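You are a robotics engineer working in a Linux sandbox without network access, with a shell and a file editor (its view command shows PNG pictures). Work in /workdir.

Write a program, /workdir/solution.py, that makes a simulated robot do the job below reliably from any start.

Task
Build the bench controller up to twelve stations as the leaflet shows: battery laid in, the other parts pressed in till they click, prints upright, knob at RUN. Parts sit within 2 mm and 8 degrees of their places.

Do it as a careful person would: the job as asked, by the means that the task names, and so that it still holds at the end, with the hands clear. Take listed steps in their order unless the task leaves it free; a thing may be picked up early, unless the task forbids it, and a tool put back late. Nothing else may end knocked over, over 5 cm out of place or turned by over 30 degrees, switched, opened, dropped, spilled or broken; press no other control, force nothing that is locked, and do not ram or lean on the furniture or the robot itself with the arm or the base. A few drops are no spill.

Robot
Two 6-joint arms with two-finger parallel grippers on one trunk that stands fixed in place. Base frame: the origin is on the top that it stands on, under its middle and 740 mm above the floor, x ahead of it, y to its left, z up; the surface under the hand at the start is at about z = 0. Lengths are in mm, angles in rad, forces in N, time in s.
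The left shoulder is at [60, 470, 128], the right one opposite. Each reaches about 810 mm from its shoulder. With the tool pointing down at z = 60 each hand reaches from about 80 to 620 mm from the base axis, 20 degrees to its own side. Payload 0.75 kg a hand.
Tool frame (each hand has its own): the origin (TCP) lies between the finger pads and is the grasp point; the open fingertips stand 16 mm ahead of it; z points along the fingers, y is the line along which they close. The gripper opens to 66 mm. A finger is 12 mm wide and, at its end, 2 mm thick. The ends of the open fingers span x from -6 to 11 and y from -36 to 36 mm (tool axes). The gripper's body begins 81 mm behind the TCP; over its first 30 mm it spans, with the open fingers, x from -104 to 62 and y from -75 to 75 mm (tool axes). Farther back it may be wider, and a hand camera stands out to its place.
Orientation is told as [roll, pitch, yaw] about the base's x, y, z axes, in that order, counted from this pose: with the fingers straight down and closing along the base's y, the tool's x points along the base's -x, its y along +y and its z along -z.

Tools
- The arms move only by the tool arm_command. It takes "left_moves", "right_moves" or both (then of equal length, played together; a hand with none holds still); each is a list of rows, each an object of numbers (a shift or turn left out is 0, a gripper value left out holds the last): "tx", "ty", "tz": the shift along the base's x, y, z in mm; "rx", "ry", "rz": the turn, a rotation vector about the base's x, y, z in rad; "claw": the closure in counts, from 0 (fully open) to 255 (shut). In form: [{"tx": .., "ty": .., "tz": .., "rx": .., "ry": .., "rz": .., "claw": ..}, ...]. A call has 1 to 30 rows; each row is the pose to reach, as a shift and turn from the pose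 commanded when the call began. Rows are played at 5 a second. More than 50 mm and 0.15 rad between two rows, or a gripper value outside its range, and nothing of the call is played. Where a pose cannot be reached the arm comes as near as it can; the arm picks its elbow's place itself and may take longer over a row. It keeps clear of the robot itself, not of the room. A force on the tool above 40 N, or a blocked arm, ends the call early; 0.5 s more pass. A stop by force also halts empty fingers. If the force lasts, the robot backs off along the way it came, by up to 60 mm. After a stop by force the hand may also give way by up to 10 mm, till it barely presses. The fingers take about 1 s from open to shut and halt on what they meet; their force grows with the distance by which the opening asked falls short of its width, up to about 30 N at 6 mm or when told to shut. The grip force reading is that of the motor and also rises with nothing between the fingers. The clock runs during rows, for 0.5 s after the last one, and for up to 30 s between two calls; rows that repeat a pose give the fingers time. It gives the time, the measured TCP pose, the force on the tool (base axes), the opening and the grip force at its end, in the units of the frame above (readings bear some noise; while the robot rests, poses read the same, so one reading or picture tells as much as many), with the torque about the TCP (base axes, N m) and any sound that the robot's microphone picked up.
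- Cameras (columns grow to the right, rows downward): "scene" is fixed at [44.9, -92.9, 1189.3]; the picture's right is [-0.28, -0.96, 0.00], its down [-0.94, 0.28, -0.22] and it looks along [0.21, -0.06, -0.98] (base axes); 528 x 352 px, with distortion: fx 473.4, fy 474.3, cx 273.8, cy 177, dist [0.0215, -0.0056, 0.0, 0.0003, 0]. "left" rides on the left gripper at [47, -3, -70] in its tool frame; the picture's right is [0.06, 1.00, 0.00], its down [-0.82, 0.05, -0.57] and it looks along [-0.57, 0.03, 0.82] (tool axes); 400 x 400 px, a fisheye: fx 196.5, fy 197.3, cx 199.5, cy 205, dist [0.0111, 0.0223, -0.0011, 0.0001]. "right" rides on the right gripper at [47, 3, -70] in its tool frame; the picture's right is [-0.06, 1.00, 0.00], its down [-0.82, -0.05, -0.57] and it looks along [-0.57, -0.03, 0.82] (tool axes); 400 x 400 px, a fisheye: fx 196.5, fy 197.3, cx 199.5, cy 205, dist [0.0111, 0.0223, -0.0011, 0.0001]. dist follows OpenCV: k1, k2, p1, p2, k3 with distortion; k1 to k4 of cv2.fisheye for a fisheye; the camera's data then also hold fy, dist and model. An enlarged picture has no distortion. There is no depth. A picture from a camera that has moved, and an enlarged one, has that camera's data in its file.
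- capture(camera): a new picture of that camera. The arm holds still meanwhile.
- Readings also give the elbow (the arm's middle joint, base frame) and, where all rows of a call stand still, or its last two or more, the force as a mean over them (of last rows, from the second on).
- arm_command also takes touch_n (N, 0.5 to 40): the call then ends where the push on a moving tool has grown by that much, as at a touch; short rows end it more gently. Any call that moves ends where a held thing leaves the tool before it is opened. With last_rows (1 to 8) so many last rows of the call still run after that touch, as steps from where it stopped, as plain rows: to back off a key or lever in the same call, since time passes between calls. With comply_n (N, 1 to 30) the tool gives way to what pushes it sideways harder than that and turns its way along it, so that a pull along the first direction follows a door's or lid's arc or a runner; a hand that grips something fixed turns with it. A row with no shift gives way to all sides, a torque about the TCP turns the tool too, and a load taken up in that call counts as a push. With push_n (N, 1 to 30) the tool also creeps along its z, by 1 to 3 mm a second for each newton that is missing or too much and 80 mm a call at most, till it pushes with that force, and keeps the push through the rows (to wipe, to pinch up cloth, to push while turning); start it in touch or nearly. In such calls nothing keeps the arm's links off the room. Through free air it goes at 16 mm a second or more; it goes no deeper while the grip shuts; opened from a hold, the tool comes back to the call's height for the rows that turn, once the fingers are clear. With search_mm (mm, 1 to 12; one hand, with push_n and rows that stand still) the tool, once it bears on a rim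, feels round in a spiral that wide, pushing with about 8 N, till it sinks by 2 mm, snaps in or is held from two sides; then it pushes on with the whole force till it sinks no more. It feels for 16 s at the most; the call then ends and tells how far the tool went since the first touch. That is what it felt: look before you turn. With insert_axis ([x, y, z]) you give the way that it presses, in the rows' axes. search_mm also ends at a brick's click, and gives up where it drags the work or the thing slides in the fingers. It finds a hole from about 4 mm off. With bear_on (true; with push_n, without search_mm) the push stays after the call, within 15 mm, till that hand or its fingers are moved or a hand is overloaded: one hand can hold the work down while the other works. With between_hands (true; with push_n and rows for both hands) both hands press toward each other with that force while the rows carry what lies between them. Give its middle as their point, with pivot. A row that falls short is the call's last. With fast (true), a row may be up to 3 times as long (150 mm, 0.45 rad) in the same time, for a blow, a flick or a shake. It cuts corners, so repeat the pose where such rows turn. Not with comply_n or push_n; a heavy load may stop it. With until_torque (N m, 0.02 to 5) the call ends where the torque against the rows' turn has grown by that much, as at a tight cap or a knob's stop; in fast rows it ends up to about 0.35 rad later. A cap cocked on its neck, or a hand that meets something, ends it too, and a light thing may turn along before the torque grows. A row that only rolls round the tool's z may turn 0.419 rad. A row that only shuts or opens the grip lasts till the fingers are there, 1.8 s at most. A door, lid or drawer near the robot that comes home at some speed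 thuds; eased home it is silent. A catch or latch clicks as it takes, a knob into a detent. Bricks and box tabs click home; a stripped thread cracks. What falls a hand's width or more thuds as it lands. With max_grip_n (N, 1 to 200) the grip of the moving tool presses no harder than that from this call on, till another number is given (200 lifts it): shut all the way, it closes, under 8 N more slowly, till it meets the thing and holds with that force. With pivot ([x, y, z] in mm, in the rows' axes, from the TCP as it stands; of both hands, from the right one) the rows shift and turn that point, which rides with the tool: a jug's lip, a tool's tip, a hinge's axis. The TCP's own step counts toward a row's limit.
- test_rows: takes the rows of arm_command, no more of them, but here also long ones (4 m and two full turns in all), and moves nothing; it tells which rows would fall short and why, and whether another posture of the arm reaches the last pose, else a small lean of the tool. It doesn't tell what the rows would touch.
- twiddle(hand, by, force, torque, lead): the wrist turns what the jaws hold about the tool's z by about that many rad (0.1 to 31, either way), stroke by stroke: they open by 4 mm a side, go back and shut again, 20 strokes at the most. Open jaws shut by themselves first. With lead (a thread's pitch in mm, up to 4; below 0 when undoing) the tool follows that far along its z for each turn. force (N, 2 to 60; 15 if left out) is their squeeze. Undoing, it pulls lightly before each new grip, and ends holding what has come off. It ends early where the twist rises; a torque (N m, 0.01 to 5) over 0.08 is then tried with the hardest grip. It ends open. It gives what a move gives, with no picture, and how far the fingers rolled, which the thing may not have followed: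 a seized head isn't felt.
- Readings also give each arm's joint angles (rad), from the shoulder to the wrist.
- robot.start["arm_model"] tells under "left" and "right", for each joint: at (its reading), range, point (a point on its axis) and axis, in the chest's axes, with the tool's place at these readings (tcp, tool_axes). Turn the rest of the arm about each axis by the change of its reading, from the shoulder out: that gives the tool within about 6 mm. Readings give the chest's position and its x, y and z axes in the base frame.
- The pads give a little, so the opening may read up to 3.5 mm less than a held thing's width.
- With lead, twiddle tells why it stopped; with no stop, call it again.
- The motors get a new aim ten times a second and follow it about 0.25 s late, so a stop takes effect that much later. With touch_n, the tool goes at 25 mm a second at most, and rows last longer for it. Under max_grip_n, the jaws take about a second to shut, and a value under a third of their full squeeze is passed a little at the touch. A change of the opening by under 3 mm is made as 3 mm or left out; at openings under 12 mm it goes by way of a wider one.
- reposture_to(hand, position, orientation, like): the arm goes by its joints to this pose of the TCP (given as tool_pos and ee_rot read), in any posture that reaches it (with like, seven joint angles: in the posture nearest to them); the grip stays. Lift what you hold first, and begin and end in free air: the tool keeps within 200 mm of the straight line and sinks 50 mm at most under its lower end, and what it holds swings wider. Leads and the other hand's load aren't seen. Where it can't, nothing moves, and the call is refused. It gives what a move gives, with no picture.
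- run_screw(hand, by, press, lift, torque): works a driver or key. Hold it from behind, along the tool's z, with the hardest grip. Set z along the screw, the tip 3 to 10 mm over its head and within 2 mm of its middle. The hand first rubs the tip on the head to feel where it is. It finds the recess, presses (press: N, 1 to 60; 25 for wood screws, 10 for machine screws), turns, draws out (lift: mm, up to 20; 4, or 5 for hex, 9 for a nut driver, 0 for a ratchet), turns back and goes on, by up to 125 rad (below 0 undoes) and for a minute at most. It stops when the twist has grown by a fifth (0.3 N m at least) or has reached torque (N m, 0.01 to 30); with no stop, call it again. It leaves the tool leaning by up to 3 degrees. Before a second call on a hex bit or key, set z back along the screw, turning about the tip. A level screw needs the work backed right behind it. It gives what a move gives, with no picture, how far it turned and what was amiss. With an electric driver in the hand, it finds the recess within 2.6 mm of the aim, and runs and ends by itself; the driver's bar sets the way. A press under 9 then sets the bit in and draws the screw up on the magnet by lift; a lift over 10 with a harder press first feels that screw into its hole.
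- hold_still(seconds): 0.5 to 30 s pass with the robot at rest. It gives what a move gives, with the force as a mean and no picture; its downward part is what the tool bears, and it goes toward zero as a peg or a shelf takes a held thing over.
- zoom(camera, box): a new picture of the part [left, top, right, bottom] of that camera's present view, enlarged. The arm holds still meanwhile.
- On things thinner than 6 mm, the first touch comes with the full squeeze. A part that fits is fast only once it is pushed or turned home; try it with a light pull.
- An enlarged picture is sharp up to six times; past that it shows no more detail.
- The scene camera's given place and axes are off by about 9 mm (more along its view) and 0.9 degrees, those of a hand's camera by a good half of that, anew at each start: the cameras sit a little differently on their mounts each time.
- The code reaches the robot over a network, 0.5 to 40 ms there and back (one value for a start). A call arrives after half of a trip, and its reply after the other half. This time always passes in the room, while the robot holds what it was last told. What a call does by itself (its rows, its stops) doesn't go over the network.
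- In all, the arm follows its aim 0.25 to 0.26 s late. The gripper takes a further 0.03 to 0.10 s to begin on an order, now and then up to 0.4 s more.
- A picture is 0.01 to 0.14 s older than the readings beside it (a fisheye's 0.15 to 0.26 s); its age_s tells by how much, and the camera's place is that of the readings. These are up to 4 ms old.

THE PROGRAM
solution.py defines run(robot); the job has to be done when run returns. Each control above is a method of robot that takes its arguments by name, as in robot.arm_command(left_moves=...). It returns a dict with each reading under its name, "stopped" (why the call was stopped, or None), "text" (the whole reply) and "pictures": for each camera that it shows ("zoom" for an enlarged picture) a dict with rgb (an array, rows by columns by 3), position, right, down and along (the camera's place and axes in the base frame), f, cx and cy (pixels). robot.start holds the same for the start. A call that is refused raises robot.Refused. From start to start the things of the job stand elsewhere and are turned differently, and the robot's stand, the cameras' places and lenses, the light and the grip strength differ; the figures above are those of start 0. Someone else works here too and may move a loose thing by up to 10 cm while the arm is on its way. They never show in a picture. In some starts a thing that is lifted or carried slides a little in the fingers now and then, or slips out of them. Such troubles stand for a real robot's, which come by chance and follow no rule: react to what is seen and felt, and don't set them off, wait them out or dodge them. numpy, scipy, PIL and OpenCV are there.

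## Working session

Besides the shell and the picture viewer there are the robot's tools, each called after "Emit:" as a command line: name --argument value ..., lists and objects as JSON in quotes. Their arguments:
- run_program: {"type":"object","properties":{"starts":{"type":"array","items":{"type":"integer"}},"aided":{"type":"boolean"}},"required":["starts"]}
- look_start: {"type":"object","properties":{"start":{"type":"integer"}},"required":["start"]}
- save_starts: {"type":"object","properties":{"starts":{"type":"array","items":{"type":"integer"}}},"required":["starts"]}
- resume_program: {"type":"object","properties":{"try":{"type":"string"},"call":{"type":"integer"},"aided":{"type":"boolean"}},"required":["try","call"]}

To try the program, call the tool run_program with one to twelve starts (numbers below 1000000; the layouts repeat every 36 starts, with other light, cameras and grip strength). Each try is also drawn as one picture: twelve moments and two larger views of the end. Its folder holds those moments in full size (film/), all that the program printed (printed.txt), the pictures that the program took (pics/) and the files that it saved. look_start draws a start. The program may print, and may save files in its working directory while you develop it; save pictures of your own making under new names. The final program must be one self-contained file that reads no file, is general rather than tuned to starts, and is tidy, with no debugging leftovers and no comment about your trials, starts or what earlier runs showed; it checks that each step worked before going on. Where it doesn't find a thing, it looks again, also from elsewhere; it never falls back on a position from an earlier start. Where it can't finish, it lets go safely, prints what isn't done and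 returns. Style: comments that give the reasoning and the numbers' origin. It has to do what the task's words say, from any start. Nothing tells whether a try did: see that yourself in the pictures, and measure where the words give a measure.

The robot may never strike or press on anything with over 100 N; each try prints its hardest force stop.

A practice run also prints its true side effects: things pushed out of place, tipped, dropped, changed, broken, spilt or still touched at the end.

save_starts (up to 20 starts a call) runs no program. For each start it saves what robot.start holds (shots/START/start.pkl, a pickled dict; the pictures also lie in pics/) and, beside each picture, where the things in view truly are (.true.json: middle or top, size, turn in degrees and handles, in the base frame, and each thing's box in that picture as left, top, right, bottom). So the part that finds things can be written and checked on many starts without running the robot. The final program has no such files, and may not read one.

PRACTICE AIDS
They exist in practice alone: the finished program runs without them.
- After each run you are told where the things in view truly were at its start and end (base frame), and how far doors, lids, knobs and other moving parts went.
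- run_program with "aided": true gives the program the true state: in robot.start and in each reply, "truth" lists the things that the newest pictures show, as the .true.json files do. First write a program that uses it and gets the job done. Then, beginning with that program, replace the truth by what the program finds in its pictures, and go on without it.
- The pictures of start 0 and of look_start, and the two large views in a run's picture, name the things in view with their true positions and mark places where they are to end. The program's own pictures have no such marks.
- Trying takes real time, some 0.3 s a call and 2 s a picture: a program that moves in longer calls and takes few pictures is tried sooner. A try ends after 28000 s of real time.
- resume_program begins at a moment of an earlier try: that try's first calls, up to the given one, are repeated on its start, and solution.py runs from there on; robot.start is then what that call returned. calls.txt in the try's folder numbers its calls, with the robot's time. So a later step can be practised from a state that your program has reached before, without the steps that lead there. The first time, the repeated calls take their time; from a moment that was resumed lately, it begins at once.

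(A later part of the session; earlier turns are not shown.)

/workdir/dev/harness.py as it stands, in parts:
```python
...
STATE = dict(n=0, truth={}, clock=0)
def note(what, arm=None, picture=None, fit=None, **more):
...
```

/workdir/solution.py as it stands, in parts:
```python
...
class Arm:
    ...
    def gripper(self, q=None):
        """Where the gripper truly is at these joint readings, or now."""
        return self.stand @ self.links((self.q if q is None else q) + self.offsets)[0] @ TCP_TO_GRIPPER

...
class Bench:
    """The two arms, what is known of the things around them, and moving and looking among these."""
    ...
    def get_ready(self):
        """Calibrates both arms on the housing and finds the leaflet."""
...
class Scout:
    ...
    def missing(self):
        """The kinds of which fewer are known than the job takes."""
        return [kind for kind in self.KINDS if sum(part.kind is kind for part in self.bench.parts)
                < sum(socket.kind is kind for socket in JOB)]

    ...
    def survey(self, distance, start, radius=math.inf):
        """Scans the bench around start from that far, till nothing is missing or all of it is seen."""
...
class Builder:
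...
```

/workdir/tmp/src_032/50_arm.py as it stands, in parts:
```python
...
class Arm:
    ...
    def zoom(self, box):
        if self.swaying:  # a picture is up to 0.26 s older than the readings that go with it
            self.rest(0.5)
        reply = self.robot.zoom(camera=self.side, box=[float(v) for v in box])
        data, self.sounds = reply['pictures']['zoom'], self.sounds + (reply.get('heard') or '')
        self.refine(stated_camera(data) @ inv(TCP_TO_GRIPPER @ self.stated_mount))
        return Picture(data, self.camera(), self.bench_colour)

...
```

Emit:
run_program --starts '[28,29,30,31,32,33,34,35,400,913]'

```text
start 28: the program ran to its end; ended at 1303 s after 1066 calls; force stops 1, the hardest at 40 N; side effects: none; picture: runs/032_start28/film.png
truly, at the start (base frame, mm): backup battery middle [525.0, 302.0, 9.0], turned -21.0 degrees; two-station module middle [623.0, 424.0, 11.0], turned 144.0 degrees; two-station module middle [251.0, 592.0, 11.0], turned -55.0 degrees; two-station module middle [80.0, 133.0, 11.0], turned 83.0 degrees; two-station module middle [322.0, 335.0, 11.0], turned -158.0 degrees; two-station module middle [412.0, 563.0, 11.0], turned 139.0 degrees; two-station module middle [522.0, 227.0, 11.0], turned -149.0 degrees; green terminal block middle [172.0, -383.0, 10.0], turned -109.0 degrees; green terminal block middle [407.0, -291.0, 10.0], turned 23.0 degrees; green terminal block middle [443.0, -201.0, 10.0], turned 88.0 degrees; green terminal block middle [386.0, -90.0, 10.0], turned 22.0 degrees; green terminal block middle [190.0, 83.0, 10.0], turned 163.0 degrees; green terminal block middle [110.0, 55.0, 10.0], turned -133.0 degrees; white terminal block middle [172.0, -177.0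, 10.0], turned 139.0 degrees; blue fuse carrier middle [495.0, 582.0, 8.0], turned -169.0 degrees; orange sensor link middle [97.0, 303.0, 9.0], turned 47.0 degrees
truly, at the end (base frame, mm): backup battery middle [421.0, 210.0, 77.0], turned -90.0 degrees; two-station module middle [319.0, -24.0, 62.0], turned -90.0 degrees; two-station module middle [319.0, 36.0, 62.0], turned -90.0 degrees; two-station module middle [319.0, 126.0, 62.0], turned -90.0 degrees; two-station module middle [319.0, 96.0, 62.0], turned -90.0 degrees; two-station module middle [319.0, 66.0, 62.0], turned -90.0 degrees; green terminal block middle [272.0, -24.0, 68.0], turned -91.0 degrees; green terminal block middle [272.0, 6.0, 68.0], turned -91.0 degrees; green terminal block middle [272.0, 96.0, 68.0], turned -89.0 degrees; green terminal block middle [272.0, 126.0, 68.0], turned -90.0 degrees; white terminal block middle [272.0, 156.0, 68.0], turned -90.0 degrees; orange sensor link middle [358.0, 210.0, 77.0], turned -90.0 degrees; red blanking cap middle [311.0, 210.0, 77.0], turned -102.0 degrees; red blanking cap middle [269.0, 210.0, 77.0], turned 19.0 degrees; selector knob middle [413.0, 12.0, 88.0], turned -90.0 degrees; wiring cover middle [303.0, 66.0, 91.0], turned -90.0 degrees
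At the terminal 2: the green block is not where it was.
At the terminal 3: the green block has slid in the fingers.
All parts are fitted.

start 29: the program ran to its end; ended at 1428 s after 1123 calls; force stops 2, the hardest at 40 N; side effects: none; picture: runs/032_start29/film.png
truly, at the start (base frame, mm): backup battery middle [473.0, 190.0, 9.0], turned 56.0 degrees; two-station module middle [312.0, 374.0, 11.0], turned -75.0 degrees; two-station module middle [277.0, 465.0, 11.0], turned 36.0 degrees; two-station module middle [225.0, 591.0, 11.0], turned -108.0 degrees; two-station module middle [401.0, 326.0, 11.0], turned -12.0 degrees; two-station module middle [135.0, 120.0, 11.0], turned 155.0 degrees; two-station module middle [508.0, 485.0, 11.0], turned -2.0 degrees; green terminal block middle [473.0, 115.0, 10.0], turned -125.0 degrees; green terminal block middle [488.0, -312.0, 10.0], turned -124.0 degrees; green terminal block middle [225.0, -370.0, 10.0], turned 117.0 degrees; green terminal block middle [136.0, -163.0, 10.0], turned 177.0 degrees; green terminal block middle [466.0, -94.0, 10.0], turned 82.0 degrees; green terminal block middle [124.0, -280.0, 10.0], turned -164.0 degrees; white terminal block middle [244.0, -268.0, 10.0], turned 7.0 degrees; blue fuse carrier middle [463.0, 342.0, 8.0], turned 19.0 degrees; orange sensor link middle [117.0, 223.0, 9.0], turned -115.0 degrees
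truly, at the end (base frame, mm): backup battery middle [371.0, 210.0, 77.0], turned -90.0 degrees; two-station module middle [269.0, 96.0, 62.0], turned -90.0 degrees; two-station module middle [269.0, 66.0, 62.0], turned -90.0 degrees; two-station module middle [269.0, 6.0, 62.0], turned -90.0 degrees; two-station module middle [269.0, 36.0, 62.0], turned -90.0 degrees; two-station module middle [269.0, 126.0, 62.0], turned -90.0 degrees; green terminal block middle [222.0, 6.0, 68.0], turned -91.0 degrees; green terminal block middle [222.0, -24.0, 68.0], turned -91.0 degrees; green terminal block middle [222.0, 36.0, 68.0], turned -90.0 degrees; blue fuse carrier middle [269.0, 156.0, 57.0], turned -90.0 degrees; orange sensor link middle [308.0, 210.0, 77.0], turned -89.0 degrees; red blanking cap middle [261.0, 210.0, 77.0], turned -79.0 degrees; red blanking cap middle [219.0, 210.0, 77.0], turned -29.0 degrees; selector knob middle [363.0, 12.0, 88.0], turned -90.0 degrees; wiring cover middle [253.0, 66.0, 91.0], turned -90.0 degrees
At the bay 3: stopped in row 6 (left hand): the held thing left the tool.
At the bay 3: the module has slipped from the fingers.
At the bay 3: the module is not where it was.
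At the terminal 4: stopped in row 4 (right hand): the held thing left the tool.
At the terminal 4: the green block has slipped from the fingers.
At the battery: the battery has slid in the fingers.
All parts are fitted.

start 30: the program ran to its end; ended at 1248 s after 946 calls; force stops 0; side effects: none; picture: runs/032_start30/film.png
truly, at the start (base frame, mm): backup battery middle [567.0, 378.0, 9.0], turned -109.0 degrees; two-station module middle [277.0, 334.0, 11.0], turned 77.0 degrees; two-station module middle [134.0, 337.0, 11.0], turned -99.0 degrees; two-station module middle [504.0, 267.0, 11.0], turned -46.0 degrees; two-station module middle [190.0, 70.0, 11.0], turned 152.0 degrees; two-station module middle [480.0, 390.0, 11.0], turned -75.0 degrees; two-station module middle [522.0, 175.0, 11.0], turned 146.0 degrees; green terminal block middle [162.0, -121.0, 10.0], turned 50.0 degrees; green terminal block middle [491.0, -159.0, 10.0], turned -62.0 degrees; green terminal block middle [298.0, -280.0, 10.0], turned 108.0 degrees; green terminal block middle [336.0, -401.0, 10.0], turned -150.0 degrees; green terminal block middle [545.0, -111.0, 10.0], turned -46.0 degrees; green terminal block middle [186.0, -188.0, 10.0], turned -150.0 degrees; white terminal block middle [181.0, -334.0, 10.0], turned 165.0 degrees; blue fuse carrier middle [223.0, 413.0, 8.0], turned 103.0 degrees; orange sensor link middle [390.0, 260.0, 9.0], turned 117.0 degrees
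truly, at the end (base frame, mm): backup battery middle [421.0, 160.0, 77.0], turned -90.0 degrees; two-station module middle [319.0, 16.0, 62.0], turned -90.0 degrees; two-station module middle [319.0, 46.0, 62.0], turned -90.0 degrees; two-station module middle [319.0, -74.0, 62.0], turned -90.0 degrees; two-station module middle [319.0, 76.0, 62.0], turned -90.0 degrees; two-station module middle [319.0, -14.0, 62.0], turned -90.0 degrees; green terminal block middle [272.0, 76.0, 68.0], turned -90.0 degrees; green terminal block middle [272.0, 16.0, 68.0], turned -91.0 degrees; green terminal block middle [272.0, 46.0, 68.0], turned -90.0 degrees; blue fuse carrier middle [319.0, 106.0, 57.0], turned -90.0 degrees; orange sensor link middle [358.0, 160.0, 77.0], turned -90.0 degrees; red blanking cap middle [269.0, 160.0, 77.0], turned 173.0 degrees; red blanking cap middle [311.0, 160.0, 77.0], turned 71.0 degrees; selector knob middle [413.0, -38.0, 88.0], turned -90.0 degrees; wiring cover middle [303.0, 16.0, 91.0], turned -90.0 degrees
All parts are fitted.

start 31: the program ran to its end; ended at 1364 s after 1008 calls; force stops 0; side effects: none; picture: runs/032_start31/film.png
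truly, at the start (base frame, mm): backup battery middle [365.0, 146.0, 9.0], turned -108.0 degrees; two-station module middle [246.0, 123.0, 11.0], turned 54.0 degrees; two-station module middle [527.0, 26.0, 11.0], turned -129.0 degrees; two-station module middle [124.0, 230.0, 11.0], turned 25.0 degrees; two-station module middle [536.0, -152.0, 11.0], turned -164.0 degrees; two-station module middle [413.0, 255.0, 11.0], turned 177.0 degrees; two-station module middle [322.0, 264.0, 11.0], turned -83.0 degrees; green terminal block middle [196.0, -428.0, 10.0], turned 73.0 degrees; green terminal block middle [88.0, -173.0, 10.0], turned 168.0 degrees; green terminal block middle [153.0, -243.0, 10.0], turned 89.0 degrees; green terminal block middle [323.0, -407.0, 10.0], turned 93.0 degrees; green terminal block middle [539.0, -306.0, 10.0], turned -107.0 degrees; green terminal block middle [234.0, -404.0, 10.0], turned 71.0 degrees; white terminal block middle [203.0, -252.0, 10.0], turned 77.0 degrees; blue fuse carrier middle [325.0, 332.0, 8.0], turned 25.0 degrees; orange sensor link middle [413.0, 371.0, 9.0], turned -102.0 degrees
truly, at the end (base frame, mm): backup battery middle [421.0, 11.0, 77.0], turned -90.0 degrees; two-station module middle [319.0, -74.0, 62.0], turned -90.0 degrees; two-station module middle [319.0, -224.0, 62.0], turned -89.0 degrees; two-station module middle [319.0, -194.0, 62.0], turned -90.0 degrees; two-station module middle [319.0, -164.0, 62.0], turned -90.0 degrees; two-station module middle [319.0, -134.0, 62.0], turned -90.0 degrees; green terminal block middle [272.0, -224.0, 68.0], turned -90.0 degrees; blue fuse carrier middle [319.0, -44.0, 57.0], turned -90.0 degrees; orange sensor link middle [358.0, 10.0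, 77.0], turned -90.0 degrees; red blanking cap middle [311.0, 10.0, 77.0], turned -67.0 degrees; red blanking cap middle [269.0, 10.0, 77.0], turned 17.0 degrees; selector knob middle [413.0, -188.0, 88.0], turned -90.0 degrees; wiring cover middle [303.0, -133.0, 91.0], turned -90.0 degrees
At the bay 5: the module has slid in the fingers.
At the bay 6: the module is not where it was.
At the terminal 1: the green block has slid in the fingers.
All parts are fitted.

start 32: the program ran to its end; ended at 1241 s after 935 calls; force stops 0; side effects: none; picture: runs/032_start32/film.png
truly, at the start (base frame, mm): backup battery middle [490.0, 191.0, 9.0], turned -144.0 degrees; two-station module middle [215.0, -160.0, 11.0], turned 16.0 degrees; two-station module middle [180.0, 386.0, 11.0], turned 121.0 degrees; two-station module middle [450.0, 374.0, 11.0], turned -152.0 degrees; two-station module middle [108.0, -58.0, 11.0], turned 60.0 degrees; two-station module middle [170.0, 129.0, 11.0], turned 158.0 degrees; two-station module middle [319.0, 379.0, 11.0], turned 109.0 degrees; green terminal block middle [94.0, -121.0, 10.0], turned 33.0 degrees; green terminal block middle [177.0, -58.0, 10.0], turned 52.0 degrees; green terminal block middle [157.0, -194.0, 10.0], turned -92.0 degrees; green terminal block middle [540.0, -79.0, 10.0], turned -91.0 degrees; green terminal block middle [255.0, -360.0, 10.0], turned -148.0 degrees; green terminal block middle [528.0, -132.0, 10.0], turned -70.0 degrees; white terminal block middle [526.0, -243.0, 10.0], turned 27.0 degrees; blue fuse carrier middle [361.0, 174.0, 8.0], turned 152.0 degrees; orange sensor link middle [392.0, 239.0, 9.0], turned 161.0 degrees
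truly, at the end (base frame, mm): backup battery middle [421.0, 60.0, 77.0], turned -90.0 degrees; two-station module middle [319.0, -174.0, 62.0], turned -89.0 degrees; two-station module middle [319.0, -144.0, 62.0], turned -90.0 degrees; two-station module middle [319.0, -24.0, 62.0], turned -90.0 degrees; two-station module middle [319.0, -54.0, 62.0], turned -90.0 degrees; two-station module middle [319.0, -84.0, 62.0], turned -90.0 degrees; green terminal block middle [272.0, -24.0, 68.0], turned -90.0 degrees; green terminal block middle [272.0, -54.0, 68.0], turned -90.0 degrees; green terminal block middle [272.0, -84.0, 68.0], turned -90.0 degrees; green terminal block middle [272.0, -114.0, 68.0], turned -90.0 degrees; blue fuse carrier middle [319.0, 6.0, 57.0], turned -90.0 degrees; orange sensor link middle [358.0, 60.0, 77.0], turned -90.0 degrees; red blanking cap middle [269.0, 60.0, 77.0], turned 90.0 degrees; red blanking cap middle [311.0, 60.0, 77.0], turned 124.0 degrees; selector knob middle [413.0, -138.0, 88.0], turned -90.0 degrees; wiring cover middle [303.0, -83.0, 91.0], turned -90.0 degrees
All parts are fitted.

start 33: the program ran to its end; ended at 1323 s after 930 calls; force stops 0; side effects: none; picture: runs/032_start33/film.png
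truly, at the start (base frame, mm): backup battery middle [515.0, 234.0, 9.0], turned 122.0 degrees; two-station module middle [536.0, 162.0, 11.0], turned 62.0 degrees; two-station module middle [447.0, 546.0, 11.0], turned 117.0 degrees; two-station module middle [359.0, 277.0, 11.0], turned 163.0 degrees; two-station module middle [143.0, 193.0, 11.0], turned 59.0 degrees; two-station module middle [86.0, 302.0, 11.0], turned 125.0 degrees; two-station module middle [481.0, 454.0, 11.0], turned -29.0 degrees; green terminal block middle [167.0, 47.0, 10.0], turned -70.0 degrees; green terminal block middle [363.0, -337.0, 10.0], turned -149.0 degrees; green terminal block middle [244.0, -236.0, 10.0], turned -41.0 degrees; green terminal block middle [147.0, -93.0, 10.0], turned -96.0 degrees; green terminal block middle [389.0, -170.0, 10.0], turned 34.0 degrees; green terminal block middle [192.0, -426.0, 10.0], turned 166.0 degrees; white terminal block middle [357.0, -245.0, 10.0], turned -156.0 degrees; blue fuse carrier middle [275.0, 364.0, 8.0], turned -72.0 degrees; orange sensor link middle [497.0, 329.0, 9.0], turned 122.0 degrees
truly, at the end (base frame, mm): backup battery middle [421.0, 161.0, 77.0], turned -90.0 degrees; two-station module middle [319.0, -14.0, 62.0], turned -90.0 degrees; two-station module middle [319.0, -74.0, 62.0], turned -90.0 degrees; two-station module middle [319.0, 16.0, 62.0], turned -90.0 degrees; two-station module middle [319.0, 76.0, 62.0], turned -90.0 degrees; two-station module middle [319.0, -44.0, 62.0], turned -90.0 degrees; green terminal block middle [272.0, 76.0, 68.0], turned -91.0 degrees; green terminal block middle [272.0, -74.0, 68.0], turned -90.0 degrees; green terminal block middle [272.0, 46.0, 68.0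], turned -90.0 degrees; white terminal block middle [272.0, 106.0, 68.0], turned -91.0 degrees; blue fuse carrier middle [319.0, 106.0, 57.0], turned -90.0 degrees; orange sensor link middle [358.0, 160.0, 77.0], turned -90.0 degrees; red blanking cap middle [311.0, 160.0, 77.0], turned 91.0 degrees; red blanking cap middle [269.0, 160.0, 77.0], turned 159.0 degrees; selector knob middle [413.0, -38.0, 88.0], turned -91.0 degrees; wiring cover middle [303.0, 17.0, 91.0], turned -90.0 degrees
At the bay 3: the module has moved.
At the bay 3: the module is not where it was.
All parts are fitted.

start 34: the program ran to its end; ended at 1501 s after 1199 calls; force stops 1, the hardest at 42 N; side effects: none; picture: runs/032_start34/film.png
truly, at the start (base frame, mm): backup battery middle [432.0, 298.0, 9.0], turned -52.0 degrees; two-station module middle [517.0, 249.0, 11.0], turned 107.0 degrees; two-station module middle [333.0, 474.0, 11.0], turned -8.0 degrees; two-station module middle [582.0, 480.0, 11.0], turned -99.0 degrees; two-station module middle [178.0, 245.0, 11.0], turned -7.0 degrees; two-station module middle [351.0, 310.0, 11.0], turned -44.0 degrees; two-station module middle [221.0, 408.0, 11.0], turned 75.0 degrees; green terminal block middle [369.0, -154.0, 10.0], turned 47.0 degrees; green terminal block middle [180.0, -273.0, 10.0], turned -22.0 degrees; green terminal block middle [169.0, -385.0, 10.0], turned 93.0 degrees; green terminal block middle [583.0, -105.0, 10.0], turned -16.0 degrees; green terminal block middle [287.0, -321.0, 10.0], turned -147.0 degrees; green terminal block middle [535.0, -85.0, 10.0], turned 118.0 degrees; white terminal block middle [444.0, -182.0, 10.0], turned 21.0 degrees; blue fuse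 carrier middle [92.0, 300.0, 8.0], turned 70.0 degrees; orange sensor link middle [398.0, 523.0, 9.0], turned 159.0 degrees
truly, at the end (base frame, mm): backup battery middle [421.0, 161.0, 77.0], turned -90.0 degrees; two-station module middle [319.0, -14.0, 62.0], turned -90.0 degrees; two-station module middle [319.0, -44.0, 62.0], turned -90.0 degrees; two-station module middle [319.0, -74.0, 62.0], turned -90.0 degrees; two-station module middle [319.0, 76.0, 62.0], turned -90.0 degrees; two-station module middle [319.0, 46.0, 62.0], turned -90.0 degrees; two-station module middle [319.0, 16.0, 62.0], turned -89.0 degrees; orange sensor link middle [358.0, 160.0, 77.0], turned -90.0 degrees; red blanking cap middle [311.0, 160.0, 77.0], turned -166.0 degrees; red blanking cap middle [269.0, 160.0, 77.0], turned -153.0 degrees; selector knob middle [413.0, -38.0, 88.0], turned -90.0 degrees; wiring cover middle [303.0, 17.0, 91.0], turned -90.0 degrees
At the bay 2: the module has slid in the fingers.
At the bay 4: the module has slid in the fingers.
At the terminal 4: the right arm fell short.
At the terminal 4: the right arm fell short.
At the terminal 5: the green block has slid in the fingers.
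At the terminal 5: the green block has slid in the fingers.
All parts are fitted.

start 35: the program ran to its end; ended at 1243 s after 968 calls; force stops 0; side effects: none; picture: runs/032_start35/film.png
truly, at the start (base frame, mm): backup battery middle [443.0, 292.0, 9.0], turned 57.0 degrees; two-station module middle [291.0, 565.0, 11.0], turned -2.0 degrees; two-station module middle [148.0, 166.0, 11.0], turned 170.0 degrees; two-station module middle [198.0, 233.0, 11.0], turned -45.0 degrees; two-station module middle [203.0, -15.0, 11.0], turned -143.0 degrees; two-station module middle [346.0, 393.0, 11.0], turned -26.0 degrees; two-station module middle [549.0, 270.0, 11.0], turned 66.0 degrees; green terminal block middle [195.0, 104.0, 10.0], turned 93.0 degrees; green terminal block middle [155.0, 51.0, 10.0], turned -2.0 degrees; green terminal block middle [136.0, -297.0, 10.0], turned -137.0 degrees; green terminal block middle [388.0, -176.0, 10.0], turned 120.0 degrees; green terminal block middle [567.0, -40.0, 10.0], turned -114.0 degrees; green terminal block middle [220.0, -350.0, 10.0], turned 173.0 degrees; white terminal block middle [291.0, -167.0, 10.0], turned 165.0 degrees; blue fuse carrier middle [155.0, 333.0, 8.0], turned 16.0 degrees; orange sensor link middle [533.0, 328.0, 9.0], turned 93.0 degrees
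truly, at the end (base frame, mm): backup battery middle [421.0, 160.0, 77.0], turned -90.0 degrees; two-station module middle [319.0, -74.0, 62.0], turned -90.0 degrees; two-station module middle [319.0, 76.0, 62.0], turned -90.0 degrees; two-station module middle [319.0, 46.0, 62.0], turned -89.0 degrees; two-station module middle [319.0, -44.0, 62.0], turned -90.0 degrees; two-station module middle [319.0, 16.0, 62.0], turned -90.0 degrees; two-station module middle [319.0, -14.0, 62.0], turned -90.0 degrees; green terminal block middle [272.0, 46.0, 68.0], turned -90.0 degrees; green terminal block middle [272.0, 76.0, 68.0], turned -91.0 degrees; blue fuse carrier middle [319.0, 106.0, 57.0], turned -90.0 degrees; orange sensor link middle [358.0, 160.0, 77.0], turned -91.0 degrees; red blanking cap middle [269.0, 160.0, 77.0], turned -169.0 degrees; red blanking cap middle [311.0, 160.0, 77.0], turned 57.0 degrees; selector knob middle [413.0, -38.0, 88.0], turned -90.0 degrees; wiring cover middle [303.0, 17.0, 91.0], turned -90.0 degrees
At the bay 2: the module has slid in the fingers.
At the bay 5: the module has slid in the fingers.
All parts are fitted.

start 400: the program ran to its end; ended at 2128 s after 1729 calls; force stops 0; side effects: none; picture: runs/032_start400/film.png
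truly, at the start (base frame, mm): backup battery middle [521.0, 34.0, 9.0], turned 163.0 degrees; two-station module middle [365.0, 135.0, 11.0], turned -129.0 degrees; two-station module middle [205.0, 153.0, 11.0], turned 87.0 degrees; two-station module middle [520.0, 206.0, 11.0], turned -4.0 degrees; two-station module middle [512.0, 312.0, 11.0], turned -90.0 degrees; two-station module middle [538.0, -66.0, 11.0], turned 36.0 degrees; two-station module middle [163.0, -117.0, 11.0], turned -166.0 degrees; green terminal block middle [170.0, -243.0, 10.0], turned -45.0 degrees; green terminal block middle [318.0, -576.0, 10.0], turned 138.0 degrees; green terminal block middle [376.0, -383.0, 10.0], turned -154.0 degrees; green terminal block middle [515.0, -232.0, 10.0], turned 100.0 degrees; green terminal block middle [94.0, -608.0, 10.0], turned -164.0 degrees; green terminal block middle [232.0, -665.0, 10.0], turned -47.0 degrees; white terminal block middle [307.0, -374.0, 10.0], turned -29.0 degrees; blue fuse carrier middle [442.0, 143.0, 8.0], turned 71.0 degrees; orange sensor link middle [296.0, 290.0, 9.0], turned -112.0 degrees
truly, at the end (base frame, mm): backup battery middle [421.0, -40.0, 77.0], turned -90.0 degrees; two-station module middle [319.0, -184.0, 62.0], turned -90.0 degrees; two-station module middle [319.0, -154.0, 62.0], turned -90.0 degrees; two-station module middle [319.0, -244.0, 62.0], turned -90.0 degrees; two-station module middle [319.0, -124.0, 62.0], turned -90.0 degrees; orange sensor link middle [358.0, -40.0, 77.0], turned -90.0 degrees; red blanking cap middle [311.0, -40.0, 77.0], turned -97.0 degrees; red blanking cap middle [269.0, -40.0, 77.0], turned -27.0 degrees; selector knob middle [413.0, -238.0, 88.0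], turned -90.0 degrees; wiring cover middle [303.0, -183.0, 91.0], turned -90.0 degrees
Passing over a view: the place cannot be seen from enough sides.
All parts are fitted.

start 913: the program ran to its end; ended at 1408 s after 1095 calls; force stops 0; side effects: none; picture: runs/032_start913/film.png
truly, at the start (base frame, mm): backup battery middle [434.0, 305.0, 9.0], turned 163.0 degrees; two-station module middle [128.0, 352.0, 11.0], turned 173.0 degrees; two-station module middle [165.0, 2.0, 11.0], turned -66.0 degrees; two-station module middle [237.0, 287.0, 11.0], turned -128.0 degrees; two-station module middle [98.0, 125.0, 11.0], turned 168.0 degrees; two-station module middle [351.0, 432.0, 11.0], turned -24.0 degrees; two-station module middle [645.0, 400.0, 11.0], turned 41.0 degrees; green terminal block middle [216.0, -397.0, 10.0], turned -52.0 degrees; green terminal block middle [194.0, -234.0, 10.0], turned -171.0 degrees; green terminal block middle [64.0, -241.0, 10.0], turned 5.0 degrees; green terminal block middle [386.0, -168.0, 10.0], turned 43.0 degrees; green terminal block middle [102.0, -78.0, 10.0], turned -89.0 degrees; white terminal block middle [70.0, -289.0, 10.0], turned -27.0 degrees; blue fuse carrier middle [209.0, 360.0, 8.0], turned 42.0 degrees; orange sensor link middle [331.0, 232.0, 9.0], turned -22.0 degrees; red blanking cap middle [455.0, 234.0, 9.0], turned -53.0 degrees
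truly, at the end (base frame, mm): backup battery middle [421.0, 160.0, 77.0], turned -90.0 degrees; two-station module middle [319.0, -14.0, 62.0], turned -90.0 degrees; two-station module middle [319.0, -44.0, 62.0], turned -90.0 degrees; two-station module middle [319.0, 46.0, 62.0], turned -90.0 degrees; two-station module middle [319.0, 76.0, 62.0], turned -90.0 degrees; two-station module middle [319.0, 16.0, 62.0], turned -90.0 degrees; two-station module middle [319.0, -74.0, 62.0], turned -89.0 degrees; blue fuse carrier middle [319.0, 106.0, 57.0], turned -90.0 degrees; orange sensor link middle [358.0, 160.0, 77.0], turned -90.0 degrees; red blanking cap middle [311.0, 160.0, 77.0], turned 7.0 degrees; red blanking cap middle [269.0, 160.0, 77.0], turned -135.0 degrees; selector knob middle [413.0, -38.0, 88.0], turned -91.0 degrees; wiring cover middle [303.0, 17.0, 91.0], turned -90.0 degrees
All parts are fitted.
```

```bash
cd /workdir && ls runs/032_start400 runs/032_start400/film; ls runs/032_start400/pics | wc -l; ls runs/032_start400/pics | tail -8; tail -5 runs/032_start400/calls.txt; cat runs/032_start400/pics/$(ls runs/032_start400/pics | grep json | tail -1)
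```

```text
runs/032_start400:
calls.txt
film
film.png
pics
printed.txt
solution.py

runs/032_start400/film:
00_0s.png
01_48s.png
02_118s.png
03_187s.png
04_291s.png
05_450s.png
06_721s.png
07_888s.png
08_1106s.png
09_1367s.png
10_1784s.png
11_2128s.png
1232
996_zoom.json
996_zoom.png
997_zoom.json
997_zoom.png
998_zoom.json
998_zoom.png
999_zoom.json
999_zoom.png
1725 2121.7 s arm_command
1726 2122.6 s arm_command
1727 2124.3 s arm_command
1728 2125.1 s arm_command
1729 2127.6 s arm_command
{"position": [453.5, -386.4, 239.0], "right": [0.9683, -0.024, 0.2485], "down": [-0.1114, -0.9325, 0.3436], "along": [0.2235, -0.3604, -0.9056], "f": 252.6, "cx": 133.6, "cy": 381.1, "age_s": 0.184}
```

View /workdir/runs/032_start400/film.png

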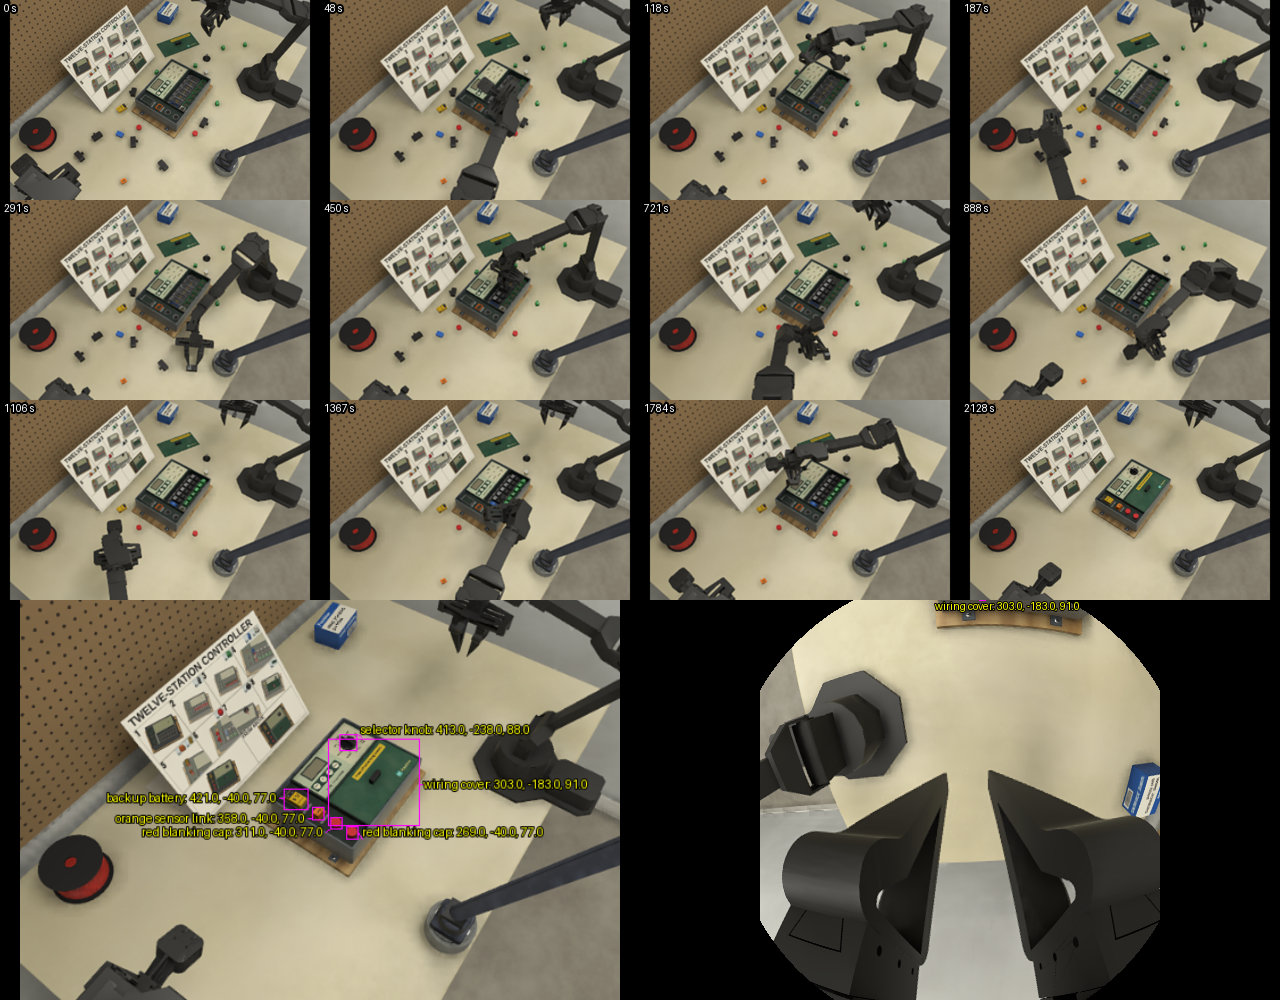

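```bash
cd /workdir && cat > tmp/v.py <<'E'
import cv2,numpy as np,glob,json,re
r='runs/032_start400/'
ims=[cv2.imread(f) for f in sorted(glob.glob(r+'film/*'))]
print(ims[0].shape)
h,w=ims[0].shape[:2]
cv2.imwrite('tmp/m.png',np.vstack([np.hstack([cv2.resize(ims[i][0:int(h*.8),int(w*.35):int(w*.95)],None,fx=2*528/w,fy=2*528/w,interpolation=cv2.INTER_CUBIC) for i in row]) for row in((0,8),(9,10))]))
calls={int(l.split()[0]):l.split()[1:] for l in open(r+'calls.txt') if l[0].isdigit()}
z=[n for n in calls if calls[n][2] in('zoom','capture')]
P=sorted(glob.glob(r+'pics/*zoom.json'),key=lambda f:int(re.findall(r'(\d+)_zoom',f)[0]))
print(len(z),len(P),[f.split('/')[-1] for f in P[:3]+P[-3:]],z[:4],z[-3:])
E
python tmp/v.py
```

```text
(400, 640, 3)
613 612 ['006_zoom.json', '010_zoom.json', '014_zoom.json', '1782_zoom.json', '1787_zoom.json', '1788_zoom.json'] [3, 6, 9, 12] [1713, 1718, 1719]
```

View /workdir/tmp/m.png

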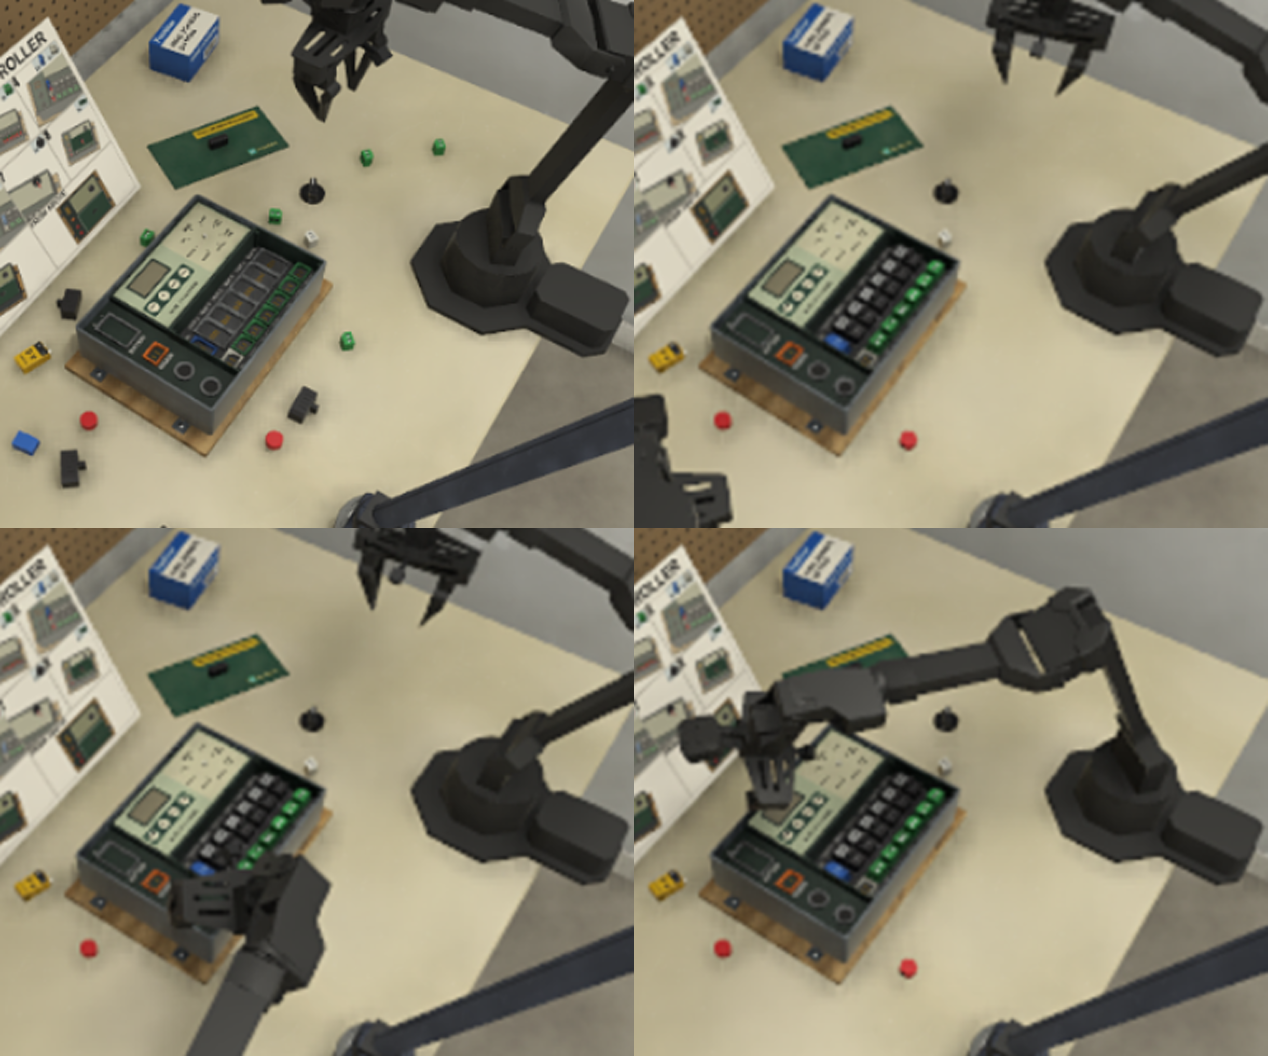

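```bash
cd /workdir && for f in runs/0[23]*/trace.txt; do m=$(grep -m1 "missing" $f | cut -c1-60); a=$(grep -m1 "DONE fuse" $f | awk '{print $2}'); b=$(grep -m1 "CARRY common" $f | awk '{print $2}'); [ -n "$m" ] && echo $f $m $a $b; done; ls runs/0[23]*/trace.txt | wc -l
cat > dev/e16.py <<'E'
def main(robot):
    B = Builder(Bench(robot)); b = B.bench
    b.get_ready()
    note('cal', H=b.housing, leaflet=b.leaflet, x=b.calibration.x, arms=[(a.offsets, a.stand, a.mount) for a in b.arms], scene=robot.start['pictures']['scene']['position'])
    def parts():
        note('parts', parts=[(p.kind.name, p.T, p.lead) for p in b.parts], sockets=[p.socket and p.socket.name for p in b.parts])
        print(STATE['clock'], 'missing', [k.name for k in B.scout.missing()])
    B.scout.survey(200, b.arms[1].gripper()[:3, 3]); parts()
    if B.scout.missing():
        B.scout.survey(150, np.zeros(3)); parts()
E
cat src/*.py dev/harness.py dev/e16.py > solution.py
```

```text
runs/020_start37/trace.txt 335 298.4 missing ['green block', 'white block'] 1611.3 1734.6
runs/024_start73/trace.txt 343 286.6 missing ['white block'] 1229.1 1307.3
runs/029_start56/trace.txt 327 286.5 missing ['white block'] 1338.4 1399.4
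runs/029_start58/trace.txt 356 292.0 missing ['white block'] 1270.2 1350.0
42
```

Emit:
run_program --starts '[400]' --aided true

```text
start 400: the program ran to its end; ended at 325 s after 400 calls; force stops 0; side effects: none; picture: runs/033_start400/film.png
truly, at the start (base frame, mm): backup battery middle [521.0, 34.0, 9.0], turned 163.0 degrees; two-station module middle [365.0, 135.0, 11.0], turned -129.0 degrees; two-station module middle [205.0, 153.0, 11.0], turned 87.0 degrees; two-station module middle [520.0, 206.0, 11.0], turned -4.0 degrees; two-station module middle [512.0, 312.0, 11.0], turned -90.0 degrees; two-station module middle [538.0, -66.0, 11.0], turned 36.0 degrees; two-station module middle [163.0, -117.0, 11.0], turned -166.0 degrees; green terminal block middle [170.0, -243.0, 10.0], turned -45.0 degrees; green terminal block middle [318.0, -576.0, 10.0], turned 138.0 degrees; green terminal block middle [376.0, -383.0, 10.0], turned -154.0 degrees; green terminal block middle [515.0, -232.0, 10.0], turned 100.0 degrees; green terminal block middle [94.0, -608.0, 10.0], turned -164.0 degrees; green terminal block middle [232.0, -665.0, 10.0], turned -47.0 degrees; white terminal block middle [307.0, -374.0, 10.0], turned -29.0 degrees; blue fuse carrier middle [442.0, 143.0, 8.0], turned 71.0 degrees; orange sensor link middle [296.0, 290.0, 9.0], turned -112.0 degrees
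truly, at the end (base frame, mm): backup battery middle [521.0, 34.0, 9.0], turned 163.0 degrees; two-station module middle [365.0, 135.0, 11.0], turned -129.0 degrees; two-station module middle [205.0, 153.0, 11.0], turned 87.0 degrees; two-station module middle [520.0, 206.0, 11.0], turned -4.0 degrees; two-station module middle [512.0, 312.0, 11.0], turned -90.0 degrees; two-station module middle [538.0, -66.0, 11.0], turned 36.0 degrees; two-station module middle [163.0, -117.0, 11.0], turned -166.0 degrees; green terminal block middle [170.0, -243.0, 10.0], turned -45.0 degrees; green terminal block middle [318.0, -576.0, 10.0], turned 138.0 degrees; green terminal block middle [376.0, -383.0, 10.0], turned -154.0 degrees; green terminal block middle [515.0, -232.0, 10.0], turned 100.0 degrees; green terminal block middle [94.0, -608.0, 10.0], turned -164.0 degrees; green terminal block middle [232.0, -665.0, 10.0], turned -47.0 degrees; white terminal block middle [307.0, -374.0, 10.0], turned -29.0 degrees; blue fuse carrier middle [442.0, 143.0, 8.0], turned 71.0 degrees; orange sensor link middle [296.0, 290.0, 9.0], turned -112.0 degrees
266.1 missing ['white block']
324.2 missing []
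```

```bash
cd /workdir && cp tmp/final_032.py solution.py; ls runs | tail -1
```

```text
033_start400
```

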